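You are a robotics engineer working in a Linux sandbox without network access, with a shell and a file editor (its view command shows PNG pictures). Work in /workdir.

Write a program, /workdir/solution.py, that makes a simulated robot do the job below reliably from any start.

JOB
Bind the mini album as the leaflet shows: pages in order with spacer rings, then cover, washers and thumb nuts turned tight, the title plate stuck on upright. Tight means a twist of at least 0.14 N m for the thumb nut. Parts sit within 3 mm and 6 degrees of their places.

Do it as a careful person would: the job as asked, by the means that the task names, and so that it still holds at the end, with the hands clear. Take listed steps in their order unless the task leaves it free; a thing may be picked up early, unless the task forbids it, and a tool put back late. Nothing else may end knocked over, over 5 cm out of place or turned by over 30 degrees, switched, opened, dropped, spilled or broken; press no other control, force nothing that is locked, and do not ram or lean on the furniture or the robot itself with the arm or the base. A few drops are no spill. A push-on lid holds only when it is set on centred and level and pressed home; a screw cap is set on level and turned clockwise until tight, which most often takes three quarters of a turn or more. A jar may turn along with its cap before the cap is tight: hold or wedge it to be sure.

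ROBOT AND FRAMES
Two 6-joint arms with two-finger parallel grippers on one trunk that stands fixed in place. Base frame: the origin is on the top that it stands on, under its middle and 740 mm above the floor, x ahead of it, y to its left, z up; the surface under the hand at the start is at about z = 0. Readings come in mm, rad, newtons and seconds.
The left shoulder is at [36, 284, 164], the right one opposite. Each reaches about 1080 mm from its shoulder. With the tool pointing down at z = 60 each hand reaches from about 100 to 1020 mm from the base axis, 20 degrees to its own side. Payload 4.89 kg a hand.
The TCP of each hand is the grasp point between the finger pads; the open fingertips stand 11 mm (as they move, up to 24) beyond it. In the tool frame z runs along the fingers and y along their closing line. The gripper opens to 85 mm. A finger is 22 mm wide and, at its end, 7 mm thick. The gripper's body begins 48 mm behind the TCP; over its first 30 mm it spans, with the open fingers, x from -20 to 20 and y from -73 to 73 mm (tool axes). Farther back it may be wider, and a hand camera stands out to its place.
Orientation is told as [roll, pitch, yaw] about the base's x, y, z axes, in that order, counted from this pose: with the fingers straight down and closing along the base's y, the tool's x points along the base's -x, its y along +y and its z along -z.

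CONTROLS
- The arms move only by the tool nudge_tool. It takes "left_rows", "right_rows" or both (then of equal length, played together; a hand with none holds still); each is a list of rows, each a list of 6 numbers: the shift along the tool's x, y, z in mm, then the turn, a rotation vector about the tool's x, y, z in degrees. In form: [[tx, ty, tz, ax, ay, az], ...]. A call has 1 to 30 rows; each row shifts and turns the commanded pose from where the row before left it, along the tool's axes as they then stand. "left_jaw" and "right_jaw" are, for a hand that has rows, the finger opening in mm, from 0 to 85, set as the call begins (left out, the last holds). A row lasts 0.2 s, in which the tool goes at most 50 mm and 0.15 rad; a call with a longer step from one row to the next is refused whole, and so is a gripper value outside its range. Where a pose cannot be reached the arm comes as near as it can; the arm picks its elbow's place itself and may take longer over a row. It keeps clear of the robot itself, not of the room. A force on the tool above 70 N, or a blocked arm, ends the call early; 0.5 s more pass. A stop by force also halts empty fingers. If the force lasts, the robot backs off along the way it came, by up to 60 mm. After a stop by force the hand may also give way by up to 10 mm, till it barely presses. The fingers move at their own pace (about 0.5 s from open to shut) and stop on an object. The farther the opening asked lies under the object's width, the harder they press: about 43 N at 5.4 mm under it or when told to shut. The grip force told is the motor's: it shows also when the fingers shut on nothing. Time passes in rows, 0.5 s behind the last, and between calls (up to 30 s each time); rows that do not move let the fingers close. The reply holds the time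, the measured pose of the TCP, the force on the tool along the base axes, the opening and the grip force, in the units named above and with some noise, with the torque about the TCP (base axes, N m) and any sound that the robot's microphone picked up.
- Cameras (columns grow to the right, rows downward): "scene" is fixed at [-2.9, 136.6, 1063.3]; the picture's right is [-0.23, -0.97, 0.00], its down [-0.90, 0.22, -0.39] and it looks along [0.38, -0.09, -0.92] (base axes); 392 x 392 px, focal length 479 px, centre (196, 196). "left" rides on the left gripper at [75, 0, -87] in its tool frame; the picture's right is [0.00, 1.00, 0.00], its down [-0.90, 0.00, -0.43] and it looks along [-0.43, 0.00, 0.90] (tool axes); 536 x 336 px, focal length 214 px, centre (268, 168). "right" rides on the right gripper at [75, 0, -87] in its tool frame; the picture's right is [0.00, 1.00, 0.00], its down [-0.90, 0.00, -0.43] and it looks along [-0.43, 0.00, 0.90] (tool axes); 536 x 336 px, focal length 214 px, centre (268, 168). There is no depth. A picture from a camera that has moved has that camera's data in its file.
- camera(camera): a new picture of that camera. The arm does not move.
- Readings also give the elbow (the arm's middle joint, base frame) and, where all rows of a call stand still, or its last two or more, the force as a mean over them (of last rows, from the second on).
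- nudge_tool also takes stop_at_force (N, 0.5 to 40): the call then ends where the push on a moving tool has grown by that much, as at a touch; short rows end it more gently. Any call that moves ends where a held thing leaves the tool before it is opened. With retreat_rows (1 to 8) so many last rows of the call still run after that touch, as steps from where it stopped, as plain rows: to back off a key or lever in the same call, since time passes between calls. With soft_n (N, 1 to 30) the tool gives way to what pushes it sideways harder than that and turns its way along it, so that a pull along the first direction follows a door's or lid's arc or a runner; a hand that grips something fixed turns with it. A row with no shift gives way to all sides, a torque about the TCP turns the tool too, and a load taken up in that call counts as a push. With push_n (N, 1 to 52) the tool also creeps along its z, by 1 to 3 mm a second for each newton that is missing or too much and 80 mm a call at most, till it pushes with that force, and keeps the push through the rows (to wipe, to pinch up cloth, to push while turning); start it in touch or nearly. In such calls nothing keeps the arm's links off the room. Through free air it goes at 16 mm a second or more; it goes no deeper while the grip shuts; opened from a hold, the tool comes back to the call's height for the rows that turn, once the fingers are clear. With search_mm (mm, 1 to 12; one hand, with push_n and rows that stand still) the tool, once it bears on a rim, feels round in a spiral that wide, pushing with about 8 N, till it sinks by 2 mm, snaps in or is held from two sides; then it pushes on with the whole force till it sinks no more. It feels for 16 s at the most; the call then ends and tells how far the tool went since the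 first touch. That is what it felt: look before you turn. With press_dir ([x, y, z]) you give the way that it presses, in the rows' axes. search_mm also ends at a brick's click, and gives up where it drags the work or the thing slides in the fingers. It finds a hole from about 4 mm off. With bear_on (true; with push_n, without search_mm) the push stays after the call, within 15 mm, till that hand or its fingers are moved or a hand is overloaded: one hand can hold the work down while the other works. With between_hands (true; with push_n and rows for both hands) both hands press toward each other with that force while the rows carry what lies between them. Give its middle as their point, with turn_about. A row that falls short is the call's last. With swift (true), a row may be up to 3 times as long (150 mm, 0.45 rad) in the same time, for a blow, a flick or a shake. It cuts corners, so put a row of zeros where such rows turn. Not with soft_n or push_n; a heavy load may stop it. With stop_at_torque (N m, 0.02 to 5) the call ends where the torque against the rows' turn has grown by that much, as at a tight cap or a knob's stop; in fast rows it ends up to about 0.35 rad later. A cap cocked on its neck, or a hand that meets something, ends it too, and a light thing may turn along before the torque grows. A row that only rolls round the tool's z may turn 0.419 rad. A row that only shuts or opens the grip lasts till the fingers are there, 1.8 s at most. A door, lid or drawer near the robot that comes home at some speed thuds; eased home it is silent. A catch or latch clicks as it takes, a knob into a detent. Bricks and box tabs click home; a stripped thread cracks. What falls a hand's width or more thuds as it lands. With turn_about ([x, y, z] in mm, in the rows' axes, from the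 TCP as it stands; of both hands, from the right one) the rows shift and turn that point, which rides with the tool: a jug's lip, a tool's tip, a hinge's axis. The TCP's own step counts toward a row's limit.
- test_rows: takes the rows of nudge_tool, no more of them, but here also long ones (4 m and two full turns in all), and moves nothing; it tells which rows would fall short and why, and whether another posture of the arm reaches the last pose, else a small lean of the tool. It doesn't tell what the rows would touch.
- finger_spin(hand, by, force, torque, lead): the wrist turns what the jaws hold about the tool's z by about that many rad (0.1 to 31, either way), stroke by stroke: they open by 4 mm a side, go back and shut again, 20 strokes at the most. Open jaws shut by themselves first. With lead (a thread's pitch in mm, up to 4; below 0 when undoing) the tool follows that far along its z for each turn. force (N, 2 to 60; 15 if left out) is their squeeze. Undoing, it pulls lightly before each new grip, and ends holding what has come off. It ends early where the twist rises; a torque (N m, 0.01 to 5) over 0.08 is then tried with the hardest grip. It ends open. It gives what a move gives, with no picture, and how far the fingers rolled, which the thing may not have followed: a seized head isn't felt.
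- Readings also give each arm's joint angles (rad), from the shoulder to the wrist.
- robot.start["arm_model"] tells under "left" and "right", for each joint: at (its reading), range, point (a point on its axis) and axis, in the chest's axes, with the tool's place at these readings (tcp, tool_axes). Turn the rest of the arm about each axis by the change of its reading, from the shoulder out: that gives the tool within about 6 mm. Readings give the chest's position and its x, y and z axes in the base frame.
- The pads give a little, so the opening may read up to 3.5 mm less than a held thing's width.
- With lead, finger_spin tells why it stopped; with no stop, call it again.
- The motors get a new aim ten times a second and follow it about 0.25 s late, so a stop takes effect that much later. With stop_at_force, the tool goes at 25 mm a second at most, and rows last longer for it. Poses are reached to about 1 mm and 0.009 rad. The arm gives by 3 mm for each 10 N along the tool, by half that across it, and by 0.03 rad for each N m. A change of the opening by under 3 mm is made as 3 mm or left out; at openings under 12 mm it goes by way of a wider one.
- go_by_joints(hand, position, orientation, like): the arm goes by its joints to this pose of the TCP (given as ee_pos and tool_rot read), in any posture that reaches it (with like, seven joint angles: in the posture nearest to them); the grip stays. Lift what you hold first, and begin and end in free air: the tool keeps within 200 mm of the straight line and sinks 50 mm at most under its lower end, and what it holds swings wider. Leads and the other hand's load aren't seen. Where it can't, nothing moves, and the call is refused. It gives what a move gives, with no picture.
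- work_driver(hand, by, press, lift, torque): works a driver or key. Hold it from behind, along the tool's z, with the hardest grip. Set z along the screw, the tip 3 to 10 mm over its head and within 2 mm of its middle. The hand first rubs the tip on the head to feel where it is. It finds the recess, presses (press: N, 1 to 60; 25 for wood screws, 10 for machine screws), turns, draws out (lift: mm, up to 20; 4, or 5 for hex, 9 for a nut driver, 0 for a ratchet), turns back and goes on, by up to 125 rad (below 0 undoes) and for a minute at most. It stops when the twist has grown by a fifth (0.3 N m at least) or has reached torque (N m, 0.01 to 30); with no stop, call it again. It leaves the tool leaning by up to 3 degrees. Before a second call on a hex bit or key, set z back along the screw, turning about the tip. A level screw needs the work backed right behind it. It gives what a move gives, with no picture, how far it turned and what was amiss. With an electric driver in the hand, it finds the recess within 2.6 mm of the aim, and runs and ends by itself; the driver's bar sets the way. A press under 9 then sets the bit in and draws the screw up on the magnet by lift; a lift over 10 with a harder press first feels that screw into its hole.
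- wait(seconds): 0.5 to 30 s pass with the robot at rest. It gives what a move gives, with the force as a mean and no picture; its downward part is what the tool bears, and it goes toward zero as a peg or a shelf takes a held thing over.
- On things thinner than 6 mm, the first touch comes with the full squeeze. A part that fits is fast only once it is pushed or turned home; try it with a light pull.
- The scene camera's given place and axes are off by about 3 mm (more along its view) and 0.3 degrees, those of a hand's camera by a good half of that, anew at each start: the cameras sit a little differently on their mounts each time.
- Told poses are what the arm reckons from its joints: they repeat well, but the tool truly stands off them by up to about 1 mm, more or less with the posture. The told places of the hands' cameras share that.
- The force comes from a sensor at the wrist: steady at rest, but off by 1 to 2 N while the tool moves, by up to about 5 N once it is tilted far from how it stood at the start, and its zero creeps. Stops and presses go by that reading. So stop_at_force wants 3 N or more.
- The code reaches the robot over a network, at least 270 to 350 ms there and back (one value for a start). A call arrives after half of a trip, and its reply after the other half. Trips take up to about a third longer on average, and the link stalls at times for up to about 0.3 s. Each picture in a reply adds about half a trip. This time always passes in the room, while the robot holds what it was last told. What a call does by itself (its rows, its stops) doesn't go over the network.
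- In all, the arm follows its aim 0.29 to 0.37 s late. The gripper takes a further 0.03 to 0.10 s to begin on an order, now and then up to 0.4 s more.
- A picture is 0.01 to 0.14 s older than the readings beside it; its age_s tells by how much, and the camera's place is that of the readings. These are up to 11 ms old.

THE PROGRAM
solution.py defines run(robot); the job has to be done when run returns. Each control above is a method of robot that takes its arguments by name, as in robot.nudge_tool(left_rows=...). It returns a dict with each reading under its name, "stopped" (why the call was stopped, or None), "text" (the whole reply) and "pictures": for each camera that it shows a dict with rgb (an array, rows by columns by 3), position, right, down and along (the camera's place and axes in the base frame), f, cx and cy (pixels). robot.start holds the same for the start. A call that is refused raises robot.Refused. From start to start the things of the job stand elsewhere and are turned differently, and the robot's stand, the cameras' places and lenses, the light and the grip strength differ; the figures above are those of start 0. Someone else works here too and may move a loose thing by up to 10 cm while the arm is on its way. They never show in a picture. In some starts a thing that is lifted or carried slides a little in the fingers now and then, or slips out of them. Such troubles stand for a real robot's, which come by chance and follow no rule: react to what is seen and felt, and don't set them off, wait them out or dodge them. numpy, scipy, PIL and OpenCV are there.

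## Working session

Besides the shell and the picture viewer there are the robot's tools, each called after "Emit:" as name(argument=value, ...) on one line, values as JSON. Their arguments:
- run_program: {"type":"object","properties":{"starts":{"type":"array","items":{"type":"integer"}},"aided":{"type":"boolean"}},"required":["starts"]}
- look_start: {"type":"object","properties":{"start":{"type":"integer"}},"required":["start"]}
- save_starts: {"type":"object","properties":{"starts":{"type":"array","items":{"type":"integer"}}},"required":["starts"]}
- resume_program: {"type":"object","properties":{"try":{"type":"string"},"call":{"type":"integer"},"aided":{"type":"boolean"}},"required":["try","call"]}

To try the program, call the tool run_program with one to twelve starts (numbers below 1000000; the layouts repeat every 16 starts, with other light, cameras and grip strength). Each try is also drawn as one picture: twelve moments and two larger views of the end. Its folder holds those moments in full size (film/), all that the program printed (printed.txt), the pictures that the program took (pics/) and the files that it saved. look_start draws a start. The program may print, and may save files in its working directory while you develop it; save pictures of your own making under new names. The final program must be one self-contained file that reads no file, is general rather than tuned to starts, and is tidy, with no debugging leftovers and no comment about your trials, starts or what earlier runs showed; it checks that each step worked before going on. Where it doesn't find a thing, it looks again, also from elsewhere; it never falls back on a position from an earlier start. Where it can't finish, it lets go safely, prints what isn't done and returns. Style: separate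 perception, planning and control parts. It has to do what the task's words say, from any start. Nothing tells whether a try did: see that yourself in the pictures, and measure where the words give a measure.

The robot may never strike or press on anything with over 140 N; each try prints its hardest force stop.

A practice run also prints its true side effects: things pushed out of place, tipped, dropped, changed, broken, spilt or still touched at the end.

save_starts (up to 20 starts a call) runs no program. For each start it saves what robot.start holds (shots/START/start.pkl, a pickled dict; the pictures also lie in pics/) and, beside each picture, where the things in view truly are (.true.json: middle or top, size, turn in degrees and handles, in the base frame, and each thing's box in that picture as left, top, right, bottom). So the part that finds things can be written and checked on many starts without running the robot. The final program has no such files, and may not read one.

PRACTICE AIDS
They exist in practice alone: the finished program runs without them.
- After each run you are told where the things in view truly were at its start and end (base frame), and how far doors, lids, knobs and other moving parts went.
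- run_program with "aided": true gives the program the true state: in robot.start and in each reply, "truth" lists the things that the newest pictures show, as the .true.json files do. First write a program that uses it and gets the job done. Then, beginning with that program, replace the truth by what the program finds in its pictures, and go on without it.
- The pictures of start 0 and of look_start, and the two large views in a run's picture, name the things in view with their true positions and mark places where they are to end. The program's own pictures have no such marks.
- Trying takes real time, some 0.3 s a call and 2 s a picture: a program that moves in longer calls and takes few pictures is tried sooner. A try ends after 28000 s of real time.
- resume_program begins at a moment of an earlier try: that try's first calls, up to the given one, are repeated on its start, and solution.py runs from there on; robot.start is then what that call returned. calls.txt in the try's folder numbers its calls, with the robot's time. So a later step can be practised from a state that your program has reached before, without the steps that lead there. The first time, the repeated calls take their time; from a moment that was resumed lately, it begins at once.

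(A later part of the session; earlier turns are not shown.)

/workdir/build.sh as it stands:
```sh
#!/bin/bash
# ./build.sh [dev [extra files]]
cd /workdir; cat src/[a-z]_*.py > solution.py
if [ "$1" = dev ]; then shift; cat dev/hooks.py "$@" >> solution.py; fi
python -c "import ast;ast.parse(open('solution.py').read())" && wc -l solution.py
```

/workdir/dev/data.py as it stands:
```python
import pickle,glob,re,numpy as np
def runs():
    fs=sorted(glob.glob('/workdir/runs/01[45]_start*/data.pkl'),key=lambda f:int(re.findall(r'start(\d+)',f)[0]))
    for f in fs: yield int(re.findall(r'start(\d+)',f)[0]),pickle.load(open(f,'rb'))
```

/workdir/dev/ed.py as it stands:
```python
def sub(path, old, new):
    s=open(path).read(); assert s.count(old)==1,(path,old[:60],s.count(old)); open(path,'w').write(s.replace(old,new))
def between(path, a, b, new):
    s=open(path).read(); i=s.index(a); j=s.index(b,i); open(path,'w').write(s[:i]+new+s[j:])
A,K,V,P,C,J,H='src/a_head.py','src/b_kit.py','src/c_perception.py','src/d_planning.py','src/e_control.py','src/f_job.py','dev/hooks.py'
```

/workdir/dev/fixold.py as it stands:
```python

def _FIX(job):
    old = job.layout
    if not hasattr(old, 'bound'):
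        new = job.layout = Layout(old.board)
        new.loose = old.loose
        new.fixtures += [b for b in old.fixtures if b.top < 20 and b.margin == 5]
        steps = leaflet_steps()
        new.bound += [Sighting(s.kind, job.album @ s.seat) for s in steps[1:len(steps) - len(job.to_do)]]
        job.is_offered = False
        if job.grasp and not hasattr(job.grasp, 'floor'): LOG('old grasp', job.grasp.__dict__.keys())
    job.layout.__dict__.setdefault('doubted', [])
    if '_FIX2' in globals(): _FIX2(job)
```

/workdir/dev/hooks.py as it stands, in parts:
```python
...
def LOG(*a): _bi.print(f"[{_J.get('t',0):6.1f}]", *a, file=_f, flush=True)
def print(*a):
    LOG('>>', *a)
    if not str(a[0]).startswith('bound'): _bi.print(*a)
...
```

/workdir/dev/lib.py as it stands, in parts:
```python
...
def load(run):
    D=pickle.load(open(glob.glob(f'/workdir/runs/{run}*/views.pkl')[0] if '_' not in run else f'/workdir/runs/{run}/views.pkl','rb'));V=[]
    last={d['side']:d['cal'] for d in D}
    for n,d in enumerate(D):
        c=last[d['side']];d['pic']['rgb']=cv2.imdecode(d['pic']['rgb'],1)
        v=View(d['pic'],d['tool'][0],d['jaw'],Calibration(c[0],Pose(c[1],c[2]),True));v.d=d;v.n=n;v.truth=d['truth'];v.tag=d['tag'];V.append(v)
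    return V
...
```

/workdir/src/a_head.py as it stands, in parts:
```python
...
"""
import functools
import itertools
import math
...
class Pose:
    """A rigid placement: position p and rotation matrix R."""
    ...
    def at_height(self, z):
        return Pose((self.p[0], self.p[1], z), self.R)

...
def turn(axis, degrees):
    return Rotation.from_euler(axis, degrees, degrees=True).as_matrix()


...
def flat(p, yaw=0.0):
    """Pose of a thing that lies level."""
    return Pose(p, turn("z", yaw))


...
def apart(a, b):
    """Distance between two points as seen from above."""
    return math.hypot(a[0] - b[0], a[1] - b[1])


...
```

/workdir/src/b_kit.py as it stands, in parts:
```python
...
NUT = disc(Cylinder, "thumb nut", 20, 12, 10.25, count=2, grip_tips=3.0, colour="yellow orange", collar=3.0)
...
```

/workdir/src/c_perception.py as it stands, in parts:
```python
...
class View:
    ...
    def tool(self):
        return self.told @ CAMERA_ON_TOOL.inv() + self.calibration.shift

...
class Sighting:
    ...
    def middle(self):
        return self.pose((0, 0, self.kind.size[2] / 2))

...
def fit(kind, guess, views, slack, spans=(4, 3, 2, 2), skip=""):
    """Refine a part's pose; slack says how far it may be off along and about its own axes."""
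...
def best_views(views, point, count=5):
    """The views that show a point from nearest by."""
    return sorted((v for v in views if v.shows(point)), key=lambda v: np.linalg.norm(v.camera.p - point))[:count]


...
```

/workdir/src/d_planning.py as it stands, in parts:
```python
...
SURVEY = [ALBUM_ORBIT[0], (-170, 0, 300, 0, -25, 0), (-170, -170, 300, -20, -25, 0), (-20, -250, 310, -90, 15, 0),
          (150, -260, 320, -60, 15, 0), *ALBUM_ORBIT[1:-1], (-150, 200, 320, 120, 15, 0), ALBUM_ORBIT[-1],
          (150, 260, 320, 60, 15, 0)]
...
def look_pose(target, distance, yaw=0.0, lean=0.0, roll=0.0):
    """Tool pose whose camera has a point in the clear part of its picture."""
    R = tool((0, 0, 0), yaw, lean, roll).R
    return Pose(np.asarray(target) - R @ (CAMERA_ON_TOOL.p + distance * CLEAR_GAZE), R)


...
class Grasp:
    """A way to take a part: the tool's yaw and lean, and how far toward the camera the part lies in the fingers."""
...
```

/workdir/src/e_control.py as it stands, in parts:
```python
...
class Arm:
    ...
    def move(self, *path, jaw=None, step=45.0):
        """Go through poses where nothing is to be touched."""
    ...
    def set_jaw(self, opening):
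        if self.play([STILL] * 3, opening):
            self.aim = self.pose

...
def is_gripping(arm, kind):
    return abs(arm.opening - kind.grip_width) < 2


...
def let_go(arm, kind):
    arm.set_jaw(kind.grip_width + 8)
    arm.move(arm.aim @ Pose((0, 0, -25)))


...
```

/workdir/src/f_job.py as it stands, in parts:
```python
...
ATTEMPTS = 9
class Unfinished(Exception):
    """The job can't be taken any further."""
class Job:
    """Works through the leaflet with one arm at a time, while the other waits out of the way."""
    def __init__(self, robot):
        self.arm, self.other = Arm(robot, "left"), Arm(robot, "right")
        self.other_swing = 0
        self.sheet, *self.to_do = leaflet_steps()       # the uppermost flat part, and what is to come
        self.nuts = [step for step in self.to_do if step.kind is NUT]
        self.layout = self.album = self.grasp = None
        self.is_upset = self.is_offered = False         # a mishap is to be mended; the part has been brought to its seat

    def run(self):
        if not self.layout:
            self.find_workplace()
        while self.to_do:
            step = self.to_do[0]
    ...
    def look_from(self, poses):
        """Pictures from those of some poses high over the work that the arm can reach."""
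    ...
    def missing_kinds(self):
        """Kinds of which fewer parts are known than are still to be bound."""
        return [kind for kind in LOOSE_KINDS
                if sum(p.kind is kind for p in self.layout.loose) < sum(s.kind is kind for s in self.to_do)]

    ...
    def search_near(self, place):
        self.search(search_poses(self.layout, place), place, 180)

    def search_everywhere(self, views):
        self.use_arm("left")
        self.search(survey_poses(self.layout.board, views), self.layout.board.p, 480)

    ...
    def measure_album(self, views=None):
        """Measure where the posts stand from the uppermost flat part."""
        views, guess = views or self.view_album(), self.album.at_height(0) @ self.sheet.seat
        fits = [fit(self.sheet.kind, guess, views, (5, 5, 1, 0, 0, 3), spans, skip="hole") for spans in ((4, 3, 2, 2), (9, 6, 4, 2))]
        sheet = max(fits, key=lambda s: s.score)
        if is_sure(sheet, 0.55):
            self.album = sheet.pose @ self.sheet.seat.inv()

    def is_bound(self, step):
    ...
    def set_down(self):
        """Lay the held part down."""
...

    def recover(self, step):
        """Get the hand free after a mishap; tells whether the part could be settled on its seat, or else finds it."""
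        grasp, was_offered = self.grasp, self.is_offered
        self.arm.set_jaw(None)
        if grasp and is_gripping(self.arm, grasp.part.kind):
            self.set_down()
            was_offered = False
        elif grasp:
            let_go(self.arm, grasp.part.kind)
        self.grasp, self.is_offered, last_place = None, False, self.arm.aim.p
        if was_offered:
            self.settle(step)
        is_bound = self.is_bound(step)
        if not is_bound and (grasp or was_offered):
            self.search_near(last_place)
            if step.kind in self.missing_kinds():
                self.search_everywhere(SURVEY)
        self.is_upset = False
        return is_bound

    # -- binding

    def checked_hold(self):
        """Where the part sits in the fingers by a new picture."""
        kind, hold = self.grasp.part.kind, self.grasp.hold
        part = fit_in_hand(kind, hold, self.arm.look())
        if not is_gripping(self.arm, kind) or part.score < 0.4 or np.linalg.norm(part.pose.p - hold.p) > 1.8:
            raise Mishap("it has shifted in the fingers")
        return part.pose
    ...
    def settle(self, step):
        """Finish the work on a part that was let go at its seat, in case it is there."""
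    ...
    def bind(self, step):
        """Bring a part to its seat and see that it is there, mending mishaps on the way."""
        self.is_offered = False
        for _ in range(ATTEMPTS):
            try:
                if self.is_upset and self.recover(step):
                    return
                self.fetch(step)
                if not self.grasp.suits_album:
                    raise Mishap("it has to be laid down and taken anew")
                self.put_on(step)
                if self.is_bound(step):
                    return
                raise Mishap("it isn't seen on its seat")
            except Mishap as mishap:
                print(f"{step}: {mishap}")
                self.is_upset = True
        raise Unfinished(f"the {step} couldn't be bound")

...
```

Emit:
resume_program(try="039_start29", call=506, aided=true)

```text
start 29: the program ran to its end; ended at 1456 s after 166 calls; force stops 0; side effects: none; picture: runs/043_start29/film.png
truly, at the start (base frame, mm): album page middle [370.0, -270.0, 21.0], turned -90.0 degrees; spacer ring middle [257.0, 153.0, 12.0], turned 63.0 degrees; album page middle [265.0, 240.0, 21.0], turned -90.0 degrees; spacer ring middle [205.0, 198.0, 12.0], turned -176.0 degrees; spacer ring middle [139.0, 52.0, 4.0], turned 50.0 degrees; album page middle [470.0, 240.0, 21.0], turned -90.0 degrees; spacer ring middle [322.0, 308.0, 12.0], turned -13.0 degrees; album page middle [265.0, -270.0, 21.0], turned -90.0 degrees; album front cover middle [471.0, -270.0, 18.0], turned -90.0 degrees; title plate middle [370.0, 240.0, 19.0], turned -90.0 degrees; flower washer middle [460.0, 110.0, 18.0], turned -90.0 degrees; flower washer middle [460.0, -140.0, 18.0], turned -90.0 degrees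; thumb nut middle [429.0, 153.0, 14.0], turned 67.0 degrees; thumb nut middle [544.0, 228.0, 6.0], turned -174.0 degrees; album leaflet middle [616.0, -15.0, 133.0], turned -90.0 degrees; cotton napkin middle [354.0, -488.0, 23.0], its own corners [[360.0, -498.0, 1.0], [314.0, -584.0, 1.0], [379.0, -514.0, 1.0], [401.0, -366.0, 1.0]], 21% lying open
truly, at the end (base frame, mm): album page middle [370.0, -15.0, 17.0], turned -90.0 degrees; album page middle [370.0, -15.0, 28.0], turned -90.0 degrees; album page middle [370.0, -15.0, 39.0], turned -90.0 degrees; album page middle [370.0, -15.0, 50.0], turned -91.0 degrees; album front cover middle [370.0, -15.0, 57.0], turned -91.0 degrees; title plate middle [361.0, -13.0, 62.0], turned -91.0 degrees; flower washer middle [390.0, -57.0, 60.0], turned -90.0 degrees; flower washer middle [390.0, 27.0, 60.0], turned -91.0 degrees; thumb nut middle [390.0, 27.0, 68.0], turned -48.0 degrees; thumb nut middle [389.0, -57.0, 68.0], turned 88.0 degrees; album back cover middle [370.0, -15.0, 40.0], turned -90.0 degrees; album project board middle [355.0, -15.0, 8.0], turned -90.0 degrees; album leaflet middle [616.0, -15.0, 133.0], turned -90.0 degrees
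thumb nut on the right post at 62 mm: it has to be laid down and taken anew
The album is bound.
```

```bash
cd /workdir && cut -c1-260 runs/043_start29/log.txt
```

```text
[   0.0] == bind call 506 thumb nut on the right post at 62 mm
[   0.0] == recover call 506 thumb nut on the right post at 62 mm
[1043.2]    seated #1 cover [371.06 -15.14  56.56] yaw -0.5 tilt 0 {'frame': 1.0, 'outline': 0.88} seen 2.0 off [-0.08 -0.16 -0.49] [('page', [370.0, -15.0, 50.0], -90.0, 0), ('over', [371.0, -15.0, 57.0], -91.0, 0)]
[1043.2]    seated #1 cover [371.06 -15.14  56.56] yaw -0.5 tilt 0 {'frame': 1.0, 'outline': 0.88} seen 2.0 off [-0.08 -0.16 -0.49] [('page', [370.0, -15.0, 50.0], -90.0, 0), ('over', [371.0, -15.0, 57.0], -91.0, 0)]
[1043.2]    seated #1 thumb nut [388.17 -57.19  67.68] yaw -0.5 tilt 0 {'rim': 0.25} seen 1.5 off [-2.03  0.12 -0.12] [('sher', [390.0, -58.0, 60.0], -90.0, 0)]
[1051.6]    seated #3 thumb nut [389.44 -57.51  67.96] yaw -0.5 tilt 0 {'rim': 0.39} seen 1.5 off [-0.75 -0.21  0.16] [('sher', [390.0, -58.0, 60.0], -90.0, 0)]
[1051.6]    seated #3 cover [371.   -15.12  56.34] yaw -0.4 tilt 0 {'frame': 1.0, 'outline': 0.86} seen 1.8 off [-0.06  0.03 -0.71] [('page', [370.0, -15.0, 50.0], -90.0, 0), ('over', [371.0, -15.0, 57.0], -91.0, 0)]
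[1051.6]    seated #3 cover [371.   -15.12  56.34] yaw -0.4 tilt 0 {'frame': 1.0, 'outline': 0.86} seen 1.8 off [-0.06  0.03 -0.71] [('page', [370.0, -15.0, 50.0], -90.0, 0), ('over', [371.0, -15.0, 57.0], -91.0, 0)]
[1083.8] stock [('late', 369, 238, 18, 0.84, 0), (' nut', 426, 167, 17, 0.68, 90)] missing []
[1088.0]    again #11 thumb nut [428.18 164.21  17.06] yaw 7.2 tilt 97 {'rim': 0.71} seen 0.8 moved [ 1.6  -3.37 -0.19] [(' nut', [426.0, 168.0, 19.0], -86.0, 90)]
[1090.0]    again #12 thumb nut [426.68 167.91  17.87] yaw 5.3 tilt 91 {'hole': 0.83, 'rim': 0.74} seen 2.1 moved [-1.5   3.7   0.82] [(' nut', [426.0, 168.0, 19.0], -86.0, 90)]
[1097.0]    took thumb nut shift 0 l p[426.8 167.8  33.8] aim[426.64 167.97  33.6 ] yaw 4.8 F[0.5, 0.2, 0.6] Tz 0.03 w 20.9 g 35.3 want [426.68 167.91  33.6 ]
[1097.0] >> thumb nut on the right post at 62 mm: it has to be laid down and taken anew
[1097.0] == recover call 550 thumb nut on the right post at 62 mm
[1108.9]    touch to 31.0 l p[276.3 -85.   36. ] aim[276.29 -84.75  36.  ] yaw 0.2 F[0.1, -0.4, 3.0] Tz 0.05 w 20.9 g 35.0
[1118.7]    seated #14 cover [371.35 -15.16  56.35] yaw -0.3 tilt 0 {'frame': 1.0, 'outline': 0.89} seen 2.0 off [ 0.35 -0.04 -0.7 ] [('page', [371.0, -15.0, 50.0], -90.0, 0), ('over', [371.0, -15.0, 57.0], -90.0, 0)]
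[1118.7]    seated #14 cover [371.35 -15.16  56.35] yaw -0.3 tilt 0 {'frame': 1.0, 'outline': 0.89} seen 2.0 off [ 0.35 -0.04 -0.7 ] [('page', [371.0, -15.0, 50.0], -90.0, 0), ('over', [371.0, -15.0, 57.0], -90.0, 0)]
[1118.7]    seated #14 thumb nut [388.61 -57.33  67.94] yaw -0.3 tilt 0 {'rim': 0.31} seen 1.5 off [-2.04 -0.08  0.14] [('sher', [391.0, -58.0, 60.0], -90.0, 0)]
[1127.4]    seated #16 thumb nut [390.12 -57.43  67.79] yaw -0.3 tilt 0 {'rim': 0.39} seen 1.5 off [-0.53 -0.18 -0.01] [('sher', [391.0, -58.0, 60.0], -90.0, 0)]
[1127.4]    seated #16 cover [371.18 -15.09  56.28] yaw -0.3 tilt 0 {'frame': 1.0, 'outline': 0.86} seen 1.8 off [-0.17  0.07 -0.77] [('page', [371.0, -15.0, 50.0], -90.0, 0), ('over', [371.0, -15.0, 57.0], -90.0, 0)]
[1127.4]    seated #16 cover [371.18 -15.09  56.27] yaw -0.3 tilt 0 {'frame': 1.0, 'outline': 0.86} seen 1.8 off [-0.17  0.07 -0.78] [('page', [371.0, -15.0, 50.0], -90.0, 0), ('over', [371.0, -15.0, 57.0], -90.0, 0)]
[1159.7] stock [('late', 369, 238, 18, 0.84, 0), (' nut', 271, -84, 13, 0.95, 0)] missing []
[1162.5]    again #24 thumb nut [271.76 -84.75  13.51] yaw -0.0 tilt 0 {'hole': 1.0, 'rim': 1.0} seen 1.0 moved [-0.11 -0.13  0.26] [(' nut', [272.0, -85.0, 14.0], -156.0, 0)]
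[1164.7]    again #25 thumb nut [271.7  -84.61  14.02] yaw -0.0 tilt 0 {'hole': 1.0, 'rim': 1.0} seen 2.0 moved [-0.06  0.13  0.51] [(' nut', [272.0, -85.0, 14.0], -156.0, 0)]
[1171.8]    took thumb nut shift 0 l p[271.8 -84.7  35.7] aim[271.7  -84.55  35.32] yaw -0.0 F[0.7, 0.6, 0.3] Tz 0.03 w 20.9 g 34.9 want [271.7  -84.61  35.32]
[1174.0]    inhand #26 thumb nut [ 0.03 -0.12 -0.  ] -0.00 {'rim': 0.89, 'hole': 1.0} 0.70 [390.56 -57.55 100.37] [(' nut', [391.0, -58.0, 100.0], -156.0, 1)]
[1177.7]    weigh -0.3
[1183.0]    touch to 90.6 l p[390.6 -57.5  94.5] aim[390.54 -56.94  94.5 ] yaw 0.0 F[1.0, -0.1, 1.4] Tz 0.01 w 20.9 g 34.8
[1249.3]    spin False
[1317.9]    spin False
[1339.6]    spin True
[1345.2]    text l p[390.  -57.2  89. ] aim[390.38 -57.22  88.46] yaw 26.2 F[2.3, 1.0, 0.7] Tz -0.11 w 20.5 g 35.5 ['stopped in row 4 (left hand): the torque grew by the amount asked; the commanded pose is now the measured one']
[1347.0]    twist 0.16 True turned 4
[1352.0]    text l p[390.  -57.1  88. ] aim[390.38 -57.22  88.24] yaw 24.6 F[1.6, -0.1, 1.0] Tz -0.05 w 20.5 g 34.5 ['stopped in row 4 (left hand): the torque grew by the amount asked; the commanded pose is now the measured one']
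[1353.8]    twist 0.25 True turned 5
[1361.4]    seated #28 cover [370.46 -14.47  56.72] yaw -0.6 tilt 0 {'frame': 1.0, 'outline': 0.89} seen 2.0 off [-0.72  0.62 -0.33] [('page', [370.0, -15.0, 50.0], -91.0, 0), ('over', [370.0, -15.0, 57.0], -91.0, 0)]
[1361.4]    seated #28 cover [370.46 -14.47  56.71] yaw -0.6 tilt 0 {'frame': 1.0, 'outline': 0.89} seen 2.0 off [-0.72  0.62 -0.34] [('page', [370.0, -15.0, 50.0], -91.0, 0), ('over', [370.0, -15.0, 57.0], -91.0, 0)]
[1361.4]    seated #28 thumb nut [389.46 -56.95  67.84] yaw -0.6 tilt 0 {'rim': 0.89} seen 1.5 off [-0.06 -0.29  0.04] [('sher', [390.0, -57.0, 60.0], -90.0, 0), (' nut', [389.0, -57.0, 68.0], 88.0, 0)]
[1361.4]    seated #28 cover [370.46 -14.47  56.72] yaw -0.6 tilt 0 {'frame': 1.0, 'outline': 0.89} seen 2.0 off [-0.    0.   -0.33] [('page', [370.0, -15.0, 50.0], -91.0, 0), ('over', [370.0, -15.0, 57.0], -91.0, 0)]
[1361.4]    seated #28 cover [370.46 -14.47  56.72] yaw -0.6 tilt 0 {'frame': 1.0, 'outline': 0.89} seen 2.0 off [-0.    0.   -0.33] [('page', [370.0, -15.0, 50.0], -91.0, 0), ('over', [370.0, -15.0, 57.0], -91.0, 0)]
[1369.2]    text l p[390.4  27.   88.7] aim[390.39  27.32  88.67] yaw 28.1 F[0.2, 0.6, 0.7] Tz -0.15 w 20.9 g 35.1 ['stopped in row 3 (left hand): the torque grew by the amount asked; the commanded pose is now the measured one']
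[1371.1]    twist 0.16 True turned 2
[1378.4]    text l p[390.6  27.1  88.9] aim[390.43  27.24  88.77] yaw 11.2 F[1.4, 0.8, 1.1] Tz -0.04 w 20.5 g 35.4 ['stopped in row 11 (left hand): the torque grew by the amount asked; the commanded pose is now the measured one']
[1380.2]    twist 0.25 True turned 19
[1387.8]    text l p[389.9 -57.   88.6] aim[389.58 -56.75  88.71] yaw 26.5 F[1.6, 1.2, 1.4] Tz -0.11 w 20.5 g 35.0 ['stopped in row 3 (left hand): the torque grew by the amount asked; the commanded pose is now the measured one']
[1389.6]    twist 0.16 True turned 4
[1394.7]    text l p[390.  -57.   88.5] aim[389.6  -56.73  88.71] yaw 24.3 F[1.0, 0.4, 0.5] Tz 0.01 w 20.5 g 34.7 ['stopped in row 4 (left hand): the torque grew by the amount asked; the commanded pose is now the measured one']
[1396.5]    twist 0.25 True turned 6
[1396.5] >> bound: thumb nut on the right post at 62 mm
[1396.5] == bind call 645 title plate at 59 mm
[1400.3]    again #29 title plate [370.11 239.27  19.68] yaw -0.3 tilt 0 {'label': 0.98} seen 1.0 moved [0.98 0.34 0.78] [('late', [370.0, 240.0, 19.0], -90.0, 0)]
[1403.1]    again #30 title plate [370.15 239.09  19.61] yaw -0.1 tilt 0 {'label': 1.0} seen 2.0 moved [ 0.04 -0.18 -0.07] [('late', [370.0, 240.0, 19.0], -90.0, 0)]
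[1411.1]    took title plate shift 0 l p[369.4 239.   42.2] aim[369.88 239.07  42.31] yaw 90.0 F[1.1, 0.6, 1.3] Tz 0.02 w 21.6 g 1.3 want [370.15 239.09  42.31]
[1413.9]    inhand #31 title plate [ 0.4  -0.02 -0.  ] -0.13 {'label': 1.0} 0.59 [362.   -14.83  99.41] [('late', [362.0, -14.0, 98.0], -91.0, 0)]
[1432.4]    touch to 86.4 l p[362.4 -10.2  88.8] aim[362.1  -10.33  88.8 ] yaw -0.3 F[1.0, 0.3, 1.8] Tz 0.04 w 0.0 g 27.9
[1439.3]    bear 21.8 l p[362.4 -10.1  87.7] aim[362.1  -10.33  79.8 ] yaw -0.3 F[-3.3, 4.6, 21.8] Tz 0.04 w 0.0 g 25.1
[1453.5]    seated #33 cover [370.2  -14.88  56.35] yaw -0.5 tilt 0 {'frame': 0.67, 'outline': 0.88} seen 2.0 off [-0.26 -0.41 -0.7 ] [('page', [370.0, -15.0, 50.0], -91.0, 0), ('over', [370.0, -15.0, 57.0], -91.0, 0)]
[1453.5]    seated #33 cover [370.2  -14.88  56.35] yaw -0.5 tilt 0 {'frame': 0.67, 'outline': 0.88} seen 2.0 off [-0.26 -0.41 -0.7 ] [('page', [370.0, -15.0, 50.0], -91.0, 0), ('over', [370.0, -15.0, 57.0], -91.0, 0)]
[1453.5]    seated #33 title plate [361.5  -13.72  62.16] yaw -0.8 tilt 0 {'label': 0.99} seen 2.0 off [-0.2   1.08  0.36] [('late', [361.0, -13.0, 62.0], -91.0, 0)]
[1453.5]    seated #33 cover [370.2  -14.88  56.36] yaw -0.5 tilt 0 {'frame': 0.67, 'outline': 0.88} seen 2.0 off [ 0.    0.   -0.69] [('page', [370.0, -15.0, 50.0], -91.0, 0), ('over', [370.0, -15.0, 57.0], -91.0, 0)]
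[1453.5]    seated #33 cover [370.2  -14.88  56.36] yaw -0.5 tilt 0 {'frame': 0.67, 'outline': 0.88} seen 2.0 off [ 0.   -0.   -0.69] [('page', [370.0, -15.0, 50.0], -91.0, 0), ('over', [370.0, -15.0, 57.0], -91.0, 0)]
[1453.5] >> bound: title plate at 59 mm
[1456.2] >> The album is bound.
[1456.2] end, cpu 6.037873317
```

```bash
cd /workdir && cat > /tmp/e1.py <<'EOF'
import sys; sys.path.insert(0,'dev')
from ed import *
between(J,'    def recover(self, step):','    # -- binding','''    def recover(self, step):
        """Get the hand free after a mishap; tells whether the part could be settled on its seat, or else finds it."""
        grasp = self.grasp
        self.arm.set_jaw(None)
        if grasp and is_gripping(self.arm, grasp.part.kind):
            self.set_down()
            self.is_offered = False
        elif grasp:
            let_go(self.arm, grasp.part.kind)
        self.grasp, last_place = None, self.arm.aim.p
        if self.is_offered:
            with contextlib.suppress(Mishap):
                self.settle(step)
            if self.is_bound(step):
                return True
        if grasp or self.is_offered:
            self.search_near(last_place)
            if step.kind in self.missing_kinds():
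                self.search_everywhere(SURVEY)
        self.measure_album()
        self.is_offered = False
        return False

''')
sub(J,'''        self.is_offered = False
        for _ in range(ATTEMPTS):
            try:
                if self.is_upset and self.recover(step):
                    return
''','''        self.is_offered = False
        for attempt in range(ATTEMPTS):
            try:
                if attempt and self.recover(step):
                    return
''')
sub(J,'''                print(f"{step}: {mishap}")
                self.is_upset = True
''','''                print(f"{step}: {mishap}")
''')
sub(J,'''        self.is_upset = self.is_offered = False         # a mishap is to be mended; the part has been brought to its seat
''','''        self.is_offered = False                         # whether the part at hand has been brought to its seat
''')
sub(A,'import functools\n','import contextlib\nimport functools\n')
EOF
python /tmp/e1.py; cat >> dev/fixold.py <<'EOF'
_bind0 = Job.bind
def _bind1(j, step):
    if j.__dict__.pop('is_upset', False) or globals().pop('_UPSET', False):
        try:
            if j.recover(step): return
        except Mishap as m: LOG('first recover', m)
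    return _bind0(j, step)
Job.bind = _bind1
EOF
cat > dev/x.py <<'EOF'

_n = [0]
_lt = Grasp.laid_tilt
def _laid(self, lean):
    if _n[0] == 0: return max(35.0, 180 - (tool((0, 0, 0), lean=lean) @ self.hold).tilt)
    return _lt(self, lean)
Grasp.laid_tilt = _laid
_sd = Job.set_down
def _set_down(j):
    _sd(j); _n[0] += 1
Job.set_down = _set_down
_take = take
def take(arm, grasp):
    if _n[0] == 1:
        j = _J['job']
        arm.move(arm.aim.at_height(122))
        j.look_from([look_pose(grasp.part.middle, d, yaw, lean) for d, yaw, lean in ((170, 0, -35), (170, 60, 20), (170, -60, 20), (170, 30, -45))])
        raise Unfinished('enough')
    _take(arm, grasp)
def _FIX2(j): _J['job'] = j
EOF
./build.sh dev dev/resume.py dev/fixold.py dev/x.py
```

```text
1828 solution.py
```

Emit:
resume_program(try="039_start29", call=506, aided=true)

```text
start 29: the program ran to its end; ended at 1510 s after 355 calls; force stops 1, the hardest at 91 N; side effects: none; picture: runs/044_start29/film.png
truly, at the start (base frame, mm): album page middle [370.0, -270.0, 21.0], turned -90.0 degrees; spacer ring middle [257.0, 153.0, 12.0], turned 63.0 degrees; album page middle [265.0, 240.0, 21.0], turned -90.0 degrees; spacer ring middle [205.0, 198.0, 12.0], turned -176.0 degrees; spacer ring middle [139.0, 52.0, 4.0], turned 50.0 degrees; album page middle [470.0, 240.0, 21.0], turned -90.0 degrees; spacer ring middle [322.0, 308.0, 12.0], turned -13.0 degrees; album page middle [265.0, -270.0, 21.0], turned -90.0 degrees; album front cover middle [471.0, -270.0, 18.0], turned -90.0 degrees; title plate middle [370.0, 240.0, 19.0], turned -90.0 degrees; flower washer middle [460.0, 110.0, 18.0], turned -90.0 degrees; flower washer middle [460.0, -140.0, 18.0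], turned -90.0 degrees; thumb nut middle [429.0, 153.0, 14.0], turned 67.0 degrees; thumb nut middle [544.0, 228.0, 6.0], turned -174.0 degrees; album leaflet middle [616.0, -15.0, 133.0], turned -90.0 degrees; cotton napkin middle [354.0, -488.0, 23.0], its own corners [[360.0, -498.0, 1.0], [314.0, -584.0, 1.0], [379.0, -514.0, 1.0], [401.0, -366.0, 1.0]], 21% lying open
truly, at the end (base frame, mm): album page middle [371.0, -15.0, 17.0], turned -90.0 degrees; album page middle [371.0, -16.0, 28.0], turned -90.0 degrees; album page middle [371.0, -16.0, 39.0], turned -90.0 degrees; album page middle [371.0, -16.0, 50.0], turned -90.0 degrees; album front cover middle [372.0, -16.0, 57.0], turned -90.0 degrees; title plate middle [370.0, 240.0, 19.0], turned -90.0 degrees; flower washer middle [391.0, -58.0, 60.0], turned -89.0 degrees; flower washer middle [391.0, 26.0, 60.0], turned -90.0 degrees; thumb nut middle [391.0, 26.0, 68.0], turned -45.0 degrees; thumb nut middle [259.0, -24.0, 14.0], turned -57.0 degrees; album back cover middle [371.0, -16.0, 40.0], turned -90.0 degrees; album project board middle [355.0, -15.0, 8.0], turned -90.0 degrees; album leaflet middle [616.0, -15.0, 133.0], turned -90.0 degrees
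thumb nut on the right post at 62 mm: the left arm stopped: it fell short
thumb nut on the right post at 62 mm: it has shifted in the fingers
thumb nut on the right post at 62 mm: it isn't where it was seen
thumb nut on the right post at 62 mm: it isn't where it was seen
thumb nut on the right post at 62 mm: it isn't where it was seen
thumb nut on the right post at 62 mm: it isn't where it was seen
thumb nut on the right post at 62 mm: it isn't where it was seen
thumb nut on the right post at 62 mm: it isn't where it was seen
thumb nut on the right post at 62 mm: it isn't where it was seen
Stopped: the thumb nut on the right post at 62 mm couldn't be bound
Not done: thumb nut on the right post at 62 mm; title plate at 59 mm
```

```bash
cd /workdir && cut -c1-250 runs/044_start29/log.txt | grep -v "seated" | head -50; grep -n -B3 -A3 "force\b\|blocked" runs/044_start29/full.txt | cut -c1-260 | grep -v "stop_at_force" | head -30
```

```text
[   0.0] == recover call 506 thumb nut on the right post at 62 mm
[1041.6]    text l p[ 297.2 -250.3   37.3] aim[400.9 111.  122.5] yaw 31.2 F[2.6, 1.1, 3.7] Tz -0.05 w 20.5 g 34.8 ['stopped in row 12 (left hand): the force on the tool passed its limit at 91 N (the readings are from after the']
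[1041.6] first recover the left arm stopped: stopped in row 12 (left hand): the force on the tool passed its limit at 91 N (the readings are from after the stop); the commanded pose is now the measured one
[1041.6] == bind call 509 thumb nut on the right post at 62 mm
[1100.9] stock [('late', 369, 238, 18, 0.84, 0), (' nut', 321, -13, 11, 0.73, 0)] missing []
[1104.6]    again #15 thumb nut [321.74 -13.3   11.55] yaw -0.0 tilt 0 {'hole': 0.75, 'rim': 1.0} seen 1.0 moved [-0.08 -0.22  0.21] [(' nut', [322.0, -13.0, 14.0], -52.0, 180)]
[1107.4] >> thumb nut on the right post at 62 mm: the left arm stopped: it fell short
[1107.4] == recover call 560 thumb nut on the right post at 62 mm
[1110.7]    text l p[322.2 -13.6  67.9] aim[321.5 -14.3  76.9] yaw 0.1 F[0.1, 1.2, 0.4] Tz 0.02 w 27.5 g 0.1 ['stopped in row 3 (left hand): the held thing left the tool; the commanded pose is now the measured one']
[1142.9] stock [('late', 369, 238, 18, 0.84, 0), (' nut', 321, -13, 10, 0.76, 0)] missing []
[1149.8]    again #25 thumb nut [321.65 -13.35  11.13] yaw 0.0 tilt 0 {'hole': 0.83, 'rim': 1.0} seen 1.0 moved [ 0.   -0.1   0.23] [(' nut', [322.0, -13.0, 14.0], -52.0, 180)]
[1152.6]    again #26 thumb nut [321.61 -13.2   10.89] yaw 0.0 tilt 0 {'hole': 0.42, 'rim': 0.94} seen 2.0 moved [-0.05  0.15 -0.24] [(' nut', [322.0, -13.0, 14.0], -52.0, 180)]
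[1159.4]    took thumb nut shift 0 l p[321.8 -13.5  33.8] aim[321.61 -13.18  33.6 ] yaw -0.0 F[0.7, 0.4, 0.5] Tz 0.01 w 20.9 g 35.1 want [321.61 -13.2   33.6 ]
[1161.4]    inhand #27 thumb nut [-0.19 -0.17 -0.  ] -0.00 {'hole': 0.0, 'rim': 0.74} 0.70 [390.43 -57.68  98.6 ] []
[1161.4] >> thumb nut on the right post at 62 mm: it has shifted in the fingers
[1161.4] == recover call 600 thumb nut on the right post at 62 mm
[1174.1]    touch to 33.4 l p[281.3 -24.9  36.7] aim[281.18 -24.56  36.7 ] yaw 0.2 F[1.1, -0.1, 2.1] Tz 0.05 w 20.9 g 34.6
[1210.7] stock [('late', 369, 238, 18, 0.84, 0), (' nut', 259, -24, 11, 0.8, 0)] missing []
[1218.1]    again #37 thumb nut [258.95 -24.34  11.4 ] yaw 0.0 tilt 0 {'hole': 0.75, 'rim': 1.0} seen 1.0 moved [-0.25 -0.17  0.26] [(' nut', [259.0, -24.0, 14.0], -57.0, 180)]
[1220.2]    again #38 thumb nut [258.89 -24.29  11.63] yaw 0.0 tilt 0 {'hole': 0.38, 'rim': 1.0} seen 2.0 moved [-0.06  0.05  0.23] [(' nut', [259.0, -24.0, 14.0], -57.0, 180)]
[1251.7] stock [('late', 369, 238, 18, 0.84, 0), (' nut', 259, -24, 10, 0.75, 0)] missing []
[1251.7] >> thumb nut on the right post at 62 mm: it isn't where it was seen
[1251.7] == recover call 662 thumb nut on the right post at 62 mm
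[1260.4]    again #48 thumb nut [259.08 -24.12  10.95] yaw 0.0 tilt 0 {'hole': 0.75, 'rim': 1.0} seen 1.0 moved [-0.05  0.1   0.27] [(' nut', [259.0, -24.0, 14.0], -57.0, 180)]
[1262.5]    again #49 thumb nut [259.   -24.13  10.94] yaw 0.0 tilt 0 {'hole': 0.33, 'rim': 1.0} seen 2.0 moved [-0.08 -0.01 -0.01] [(' nut', [259.0, -24.0, 14.0], -57.0, 180)]
[1294.7] stock [('late', 369, 238, 18, 0.84, 0), (' nut', 259, -24, 10, 0.78, 0)] missing []
[1294.7] >> thumb nut on the right post at 62 mm: it isn't where it was seen
[1294.7] == recover call 695 thumb nut on the right post at 62 mm
[1303.2]    again #59 thumb nut [259.2  -24.26  10.92] yaw 0.0 tilt 0 {'hole': 0.75, 'rim': 1.0} seen 1.0 moved [ 0.02 -0.09  0.24] [(' nut', [259.0, -24.0, 14.0], -57.0, 180)]
[1305.4]    again #60 thumb nut [259.14 -24.2   11.14] yaw 0.0 tilt 0 {'hole': 0.33, 'rim': 1.0} seen 2.0 moved [-0.06  0.07  0.22] [(' nut', [259.0, -24.0, 14.0], -57.0, 180)]
[1337.2] stock [('late', 369, 238, 18, 0.84, 0), (' nut', 259, -24, 10, 0.72, 0)] missing []
[1337.2] >> thumb nut on the right post at 62 mm: it isn't where it was seen
[1337.2] == recover call 728 thumb nut on the right post at 62 mm
[1345.9]    again #70 thumb nut [259.24 -24.11  11.15] yaw -0.0 tilt 0 {'hole': 0.67, 'rim': 1.0} seen 1.0 moved [0.08 0.07 0.27] [(' nut', [259.0, -24.0, 14.0], -57.0, 180)]
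[1348.0]    again #71 thumb nut [259.18 -24.08  11.27] yaw -0.0 tilt 0 {'hole': 0.38, 'rim': 1.0} seen 2.0 moved [-0.06  0.02  0.12] [(' nut', [259.0, -24.0, 14.0], -57.0, 180)]
[1379.7] stock [('late', 369, 238, 18, 0.84, 0), (' nut', 259, -24, 11, 0.77, 0)] missing []
[1379.7] >> thumb nut on the right post at 62 mm: it isn't where it was seen
[1379.7] == recover call 761 thumb nut on the right post at 62 mm
[1388.4]    again #81 thumb nut [258.97 -23.91  11.48] yaw 0.0 tilt 0 {'hole': 0.67, 'rim': 1.0} seen 1.0 moved [-0.19  0.26  0.21] [(' nut', [259.0, -24.0, 14.0], -57.0, 180)]
[1390.7]    again #82 thumb nut [258.91 -23.98  11.15] yaw 0.0 tilt 0 {'hole': 0.33, 'rim': 1.0} seen 2.0 moved [-0.06 -0.07 -0.33] [(' nut', [259.0, -24.0, 14.0], -57.0, 180)]
[1422.1] stock [('late', 369, 238, 18, 0.84, 0), (' nut', 259, -24, 10, 0.78, 0)] missing []
[1422.1] >> thumb nut on the right post at 62 mm: it isn't where it was seen
[1422.1] == recover call 794 thumb nut on the right post at 62 mm
[1430.9]    again #92 thumb nut [259.14 -24.23  10.6 ] yaw 0.0 tilt 0 {'hole': 0.75, 'rim': 1.0} seen 1.0 moved [-0.01  0.05  0.27] [(' nut', [259.0, -24.0, 14.0], -57.0, 180)]
[1433.1]    again #93 thumb nut [259.07 -24.19  10.74] yaw 0.0 tilt 0 {'hole': 0.33, 'rim': 1.0} seen 2.0 moved [-0.07  0.04  0.14] [(' nut', [259.0, -24.0, 14.0], -57.0, 180)]
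[1465.2] stock [('late', 369, 238, 18, 0.84, 0), (' nut', 259, -24, 10, 0.74, 0)] missing []
[1465.2] >> thumb nut on the right post at 62 mm: it isn't where it was seen
[1465.2] == recover call 827 thumb nut on the right post at 62 mm
[1474.0]    again #103 thumb nut [259.07 -24.08  10.97] yaw 0.0 tilt 0 {'hole': 0.67, 'rim': 1.0} seen 1.0 moved [-0.02  0.13  0.26] [(' nut', [259.0, -24.0, 14.0], -57.0, 180)]
[1476.2]    again #104 thumb nut [259.   -24.11  11.18] yaw 0.0 tilt 0 {'hole': 0.33, 'rim': 1.0} seen 2.0 moved [-0.07 -0.03  0.21] [(' nut', [259.0, -24.0, 14.0], -57.0, 180)]
1-507 1037.0 nudge_ l 3 {} [293.6, -24.6, 58.4] [-0.001, -0.004, 0.002] [0.6, 0.7, 0.5] 20.5 34.8 []
2:509 1041.6 nudge_ l 12 {} [297.2, -250.3, 37.3] [0.258, 0.928, 0.752] [2.6, 1.1, 3.7] 20.5 34.8 ['stopped in row 12 (left hand): the force on the tool passed its limit ']
3-510 1045.1 nudge_ l 12 {} [353.4, -13.4, 168.0] [0.0, -0.001, 0.002] [0.1, 0.4, -0.3] 20.5 35.3 []
4-512 1047.2 nudge_ l 3 {'left_jaw': 85.0} [386.7, -13.8, 216.8] [-0.009, -0.003, 0.002] [0.3, 0.9, 0.0] 85.1 0.0 []
5-515 1050.2 nudge_ l 5 {'left_jaw': 85.0} [303.0, -13.5, 183.1] [-0.002, 0.435, 0.0] [1.6, 0.8, 0.7] 85.1 0.1 []
--
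36-592 1149.8 nudge_ l 3 {'left_jaw': 31.0} [366.5, -13.2, 128.5] [-0.003, 0.002, -0.005] [0.9, 0.3, 0.8] 31.2 0.1 []
37-594 1152.6 nudge_ l 3 {'left_jaw': 31.0} [322.2, -13.3, 68.6] [0.002, -0.005, 0.0] [0.6, 0.0, 0.4] 31.7 0.0 []
38-596 1154.5 nudge_ l 2 {} [321.6, -13.1, 53.4] [0.002, -0.005, 0.0] [0.6, 1.1, 0.6] 31.7 0.1 []
40-598 1159.4 nudge_ l 3 {'left_jaw': 0.0} [321.8, -13.5, 33.8] [0.0, 0.004, 0.0] [0.7, 0.4, 0.5] 20.9 35.1 []
41-599 1161.4 nudge_ l 5 {} [390.9, -57.5, 121.8] [0.0, 0.004, 0.0] [0.5, 0.6, -0.1] 20.9 34.8 []
42-601 1163.6 nudge_ l 3 {} [390.7, -57.4, 121.8] [0.0, 0.004, 0.0] [0.6, 0.8, 0.0] 20.9 35.0 []
43-603 1167.9 nudge_ l 11 {} [280.7, -23.8, 55.9] [0.003, 0.783, 0.007] [1.8, -0.2, 1.5] 20.9 35.1 []
45-605 1175.5 nudge_ l 2 {} [281.3, -24.9, 36.7] [0.003, 0.78, 0.005] [1.5, -0.2, 2.1] 20.9 35.1 []
46-606 1177.4 nudge_ l 3 {'left_jaw': 28.0} [281.4, -24.9, 36.9] [0.0, 0.784, 0.003] [1.1, -0.3, 2.9] 27.5 0.0 []
47-607 1178.8 nudge_ l 2 {} [299.0, -24.1, 54.2] [-0.002, 0.789, 0.003] [1.6, 0.2, 1.7] 27.5 0.0 []
```

```bash
cd /workdir && head -4 runs/043_start29/full.txt | cut -c1-220; echo; grep -E "^(49[89]|50[0-8]) " runs/039_start29/full.txt | cut -c1-240; echo; for r in 043 044; do sed -n '498,512p' runs/${r}_start29/calls.txt | cut -c1-160; echo; done; sed -n '498,508p' runs/039_start29/calls.txt | cut -c1-160; head -c 600 runs/044_start29/printed.txt
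```

```text
507 1035.6 nudge_ l 3 {} [400.9, 111.1, 122.6] [-0.042, -0.171, -0.552] [0.6, 1.3, 0.2] 0.0 26.3 []
508 1037.4 nudge_ l 3 {'left_jaw': 28.0} [400.9, 111.1, 122.5] [-0.042, -0.171, -0.552] [0.7, 1.2, 0.0] 27.9 0.0 []
509 1038.8 nudge_ l 2 {} [397.8, 114.2, 147.0] [-0.042, -0.171, -0.55] [0.7, 1.0, 0.0] 27.9 0.1 []
510 1041.0 nudge_ l 6 {'left_jaw': 70.0} [420.6, 12.6, 134.4] [0.002, 0.002, -0.007] [0.6, 1.1, 0.2] 70.0 0.0 []

499 1021.5 nudge_ l 3 {'left_jaw': 31.0} [543.3, 229.1, 63.3] [0.001, -0.313, -1.049] [1.3, 1.0, 0.1] 31.2 0.0 []
501 1023.5 nudge_ l 2 {} [543.5, 229.0, 48.2] [0.001, -0.313, -1.049] [1.5, 1.3, 0.3] 31.2 0.0 []
502 1026.7 nudge_ l 11 {'stop_at_force': 5} [543.4, 229.4, 28.3] [0.001, -0.313, -1.049] [1.1, 0.9, 0.0] 31.2 0.1 []
503 1028.5 nudge_ l 3 {'left_jaw': 0.0} [543.4, 229.4, 28.2] [0.001, -0.313, -1.049] [1.0, 0.8, 0.0] 20.9 34.9 []
504 1030.2 nudge_ l 3 {} [543.4, 229.4, 28.2] [0.001, -0.313, -1.049] [1.2, 0.9, -0.1] 20.9 34.6 []
506 1033.8 nudge_ l 17 {} [400.9, 111.0, 122.5] [-0.04, -0.171, -0.551] [0.3, 1.0, 0.1] 0.0 25.8 ['heard: thud', 'stopped in row 10 (left hand): the held thing left the tool; the comma']
507 1035.6 nudge_ l 3 {} [400.9, 111.0, 122.5] [-0.042, -0.171, -0.552] [0.6, 1.1, 0.2] 0.0 26.0 []
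508 1037.4 nudge_ l 3 {'left_jaw': 28.0} [400.9, 111.0, 122.4] [-0.042, -0.171, -0.552] [0.7, 1.2, -0.1] 27.9 0.0 []

498 1019.7 s camera
499 1021.5 s nudge_tool
500 1021.9 s camera
501 1023.5 s nudge_tool
502 1026.7 s nudge_tool
503 1028.5 s nudge_tool
504 1030.2 s nudge_tool
505 1031.0 s test_rows
506 1033.8 s nudge_tool
507 1035.6 s nudge_tool
508 1037.4 s nudge_tool
509 1038.8 s nudge_tool
510 1041.0 s nudge_tool
511 1041.4 s camera
512 1043.2 s nudge_tool

498 1019.7 s camera
499 1021.5 s nudge_tool
500 1021.9 s camera
501 1023.5 s nudge_tool
502 1026.7 s nudge_tool
503 1028.5 s nudge_tool
504 1030.2 s nudge_tool
505 1031.0 s test_rows
506 1035.4 s nudge_tool
507 1037.0 s nudge_tool
508 1038.3 s test_rows
509 1041.6 s nudge_tool
510 1045.1 s nudge_tool
511 1045.5 s test_rows
512 1047.2 s nudge_tool

498 1019.7 s camera
499 1021.5 s nudge_tool
500 1021.9 s camera
501 1023.5 s nudge_tool
502 1026.7 s nudge_tool
503 1028.5 s nudge_tool
504 1030.2 s nudge_tool
505 1031.0 s test_rows
506 1033.8 s nudge_tool
507 1035.6 s nudge_tool
508 1037.4 s nudge_tool
thumb nut on the right post at 62 mm: the left arm stopped: it fell short
thumb nut on the right post at 62 mm: it has shifted in the fingers
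thumb nut on the right post at 62 mm: it isn't where it was seen
thumb nut on the right post at 62 mm: it isn't where it was seen
thumb nut on the right post at 62 mm: it isn't where it was seen
thumb nut on the right post at 62 mm: it isn't where it was seen
thumb nut on the right post at 62 mm: it isn't where it was seen
thumb nut on the right post at 62 mm: it isn't where it was seen
thumb nut on the right post at 62 mm: it isn't where it was seen
Sto
```

```bash
cd /workdir && cat dev/crop.py; python dev/crop.py 044_start29 259 -24 14 22 28 30 33 37 38 49
```

```text
# usage: crop.py RUN x y z half n n n ...  -> crops around a 3D point
exec(open('/workdir/dev/lib.py').read())
V=load(sys.argv[1]);p=np.array(list(map(float,sys.argv[2:5])));half=float(sys.argv[5]);ims=[]
ns=[int(n) for n in sys.argv[6:]]
for n in ns:
    v=V[n]
    if not v.shows(p): continue
    c=v.project(p);s=half*v.f/np.linalg.norm(v.camera.p-p);k=100/s
    im=cv2.warpAffine(v.rgb[...,::-1],np.array([[k,0,100-k*c[0]],[0,k,100-k*c[1]]]),(200,200),flags=cv2.INTER_CUBIC)
    cv2.putText(im,f"{n} {v.tag[:6]} d{np.linalg.norm(v.camera.p-p):.0f}",(2,12),0,0.4,(255,255,255),1);ims.append(im)
mont(ims[:24],8,'/workdir/view/show.png',1.0)
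```

View /workdir/view/show.png

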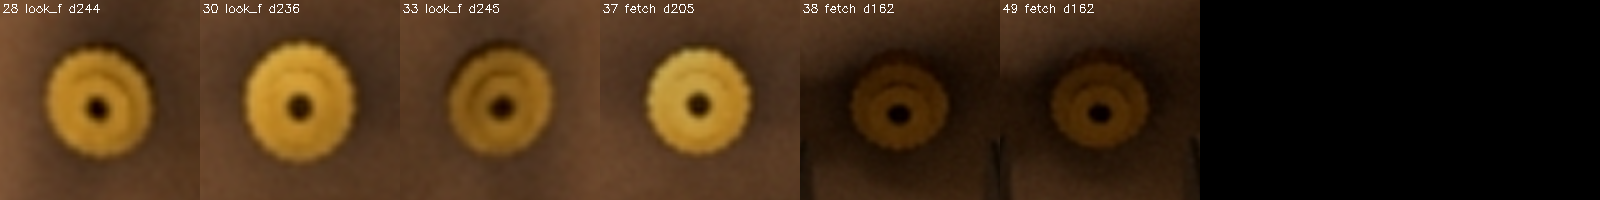

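```bash
cd /workdir && cat > dev/t11.py <<'EOF'
exec(open('/workdir/dev/lib.py').read())
def both(W,c,floor,sl=(3,3,3,0,0,0)):
    up=flat((*c[:2],floor));dn=up@Pose((0,0,12),turn('x',180))
    r=[fit(NUT,g,W,sl) for g in (up,dn)]
    return ' | '.join(f"{s.score:.2f} dz{s.middle[2]-6-floor:+.1f} h{s.shares.get('hole',-1):.2f}" for s in r)
V=load('044_start29');c=np.array([259,-24,14])
print('flipped')
for a,b in ((28,36),(39,47),(50,58),(37,37),(37,38),(48,49),(59,60)):
    print(a,b,both(best_views(V[a:b+1],c),c,8),'||',both(best_views(V[a:b+1],c),c,8,(3,3,.3,0,0,0)))
c=np.array([322,-13,14])
for a,b in ((0,14),(16,24),(25,26)):
    print(a,b,both(best_views(V[a:b+1],c),c,8),'||',both(best_views(V[a:b+1],c),c,8,(3,3,.3,0,0,0)))
print('upright')
for run in ('039_start16','039_start17','039_start19','039_start20','039_start22','039_start23','039_start25','039_start27','039_start31'):
    V=load(run);S=V[:next(i for i,v in enumerate(V) if v.tag=='view_album')]
    T={tuple(t['centre']) for v in S for t in v.truth if t['name']=='thumb nut'}
    for c in T:
        c=np.array(c);W=best_views(S,c)
        F=[v for v in V if v.tag=='fetch' and apart(v.tcp,c)<55 and any(t['name']=='thumb nut' and apart(t['centre'],c)<2 for t in v.truth)][-2:]
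        print(run[-2:],c,both(W,c,c[2]-6),'||',both(W,c,c[2]-6,(3,3,.3,0,0,0)),'   close',both(F,c,c[2]-6) if F else '')
EOF
python dev/t11.py
```

```text
flipped
28 36 0.80 dz-2.9 h0.60 | 0.96 dz-0.2 h0.92 || 0.76 dz-0.5 h0.77 | 0.97 dz-0.1 h0.93
39 47 0.74 dz-3.0 h0.53 | 0.88 dz-0.3 h0.82 || 0.75 dz-0.4 h0.82 | 0.86 dz-0.1 h0.78
50 58 0.78 dz-3.3 h0.57 | 0.91 dz-0.6 h0.82 || 0.67 dz-0.2 h0.58 | 0.87 dz-0.1 h0.75
37 37 0.83 dz+0.3 h0.67 | 1.00 dz+1.5 h1.00 || 0.83 dz+0.0 h0.67 | 1.00 dz+0.0 h1.00
37 38 0.69 dz-2.1 h0.38 | 1.00 dz+0.7 h1.00 || 0.71 dz-0.1 h0.58 | 1.00 dz+0.1 h1.00
48 49 0.67 dz-2.9 h0.33 | 1.00 dz-0.0 h1.00 || 0.67 dz-0.1 h0.67 | 1.00 dz-0.0 h1.00
59 60 0.67 dz-2.5 h0.33 | 1.00 dz+0.3 h1.00 || 0.66 dz-0.1 h0.62 | 1.00 dz+0.0 h1.00
0 14 0.73 dz-2.7 h0.52 | 0.96 dz+0.1 h0.97 || 0.70 dz-0.4 h0.77 | 0.96 dz+0.0 h0.97
16 24 0.82 dz-2.3 h0.65 | 0.93 dz+0.4 h0.87 || 0.79 dz-0.2 h0.72 | 0.96 dz+0.0 h0.92
25 26 0.68 dz-3.1 h0.42 | 0.98 dz-0.3 h1.00 || 0.71 dz-0.0 h0.79 | 0.97 dz-0.0 h1.00
upright
19 [ 148. -112.   14.] 0.85 dz+0.5 h0.78 | 0.59 dz+3.3 h0.27 || 0.82 dz+0.2 h0.72 | 0.63 dz+0.3 h0.67    close 0.92 dz+0.5 h0.88 | 0.67 dz+3.2 h0.38
19 [443. 114.  14.] 0.85 dz-0.1 h0.86 | 0.43 dz+2.6 h0.00 || 0.85 dz-0.0 h0.86 | 0.43 dz+0.2 h0.13    close 1.00 dz+0.7 h1.00 | 0.69 dz+3.5 h0.38
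22 [470.  95.  14.] 0.96 dz-0.5 h1.00 | 0.52 dz+2.3 h0.10 || 0.96 dz-0.2 h1.00 | 0.46 dz+0.3 h0.12    close 1.00 dz-0.4 h1.00 | 0.75 dz+2.5 h0.50
22 [147. -65.   6.] 0.94 dz-0.5 h1.00 | 0.63 dz+1.0 h0.47 || 0.93 dz-0.1 h1.00 | 0.70 dz+0.0 h0.64    close 0.98 dz-0.8 h1.00 | 0.73 dz+2.1 h0.50
25 [ 500. -223.    6.] 0.86 dz-1.0 h0.88 | 0.55 dz+2.0 h0.28 || 0.88 dz-0.3 h0.92 | 0.52 dz+0.3 h0.28    close 0.97 dz-0.0 h1.00 | 0.50 dz+2.8 h0.04
25 [420.  95.  14.] 0.96 dz-0.4 h1.00 | 0.56 dz+2.5 h0.20 || 0.96 dz-0.1 h1.00 | 0.50 dz+0.3 h0.23    close 1.00 dz+0.1 h1.00 | 0.73 dz+3.0 h0.46
31 [425. 162.  14.] 0.97 dz-0.3 h1.00 | 0.54 dz+2.5 h0.15 || 0.97 dz-0.2 h1.00 | 0.60 dz+0.4 h0.42    close 
```

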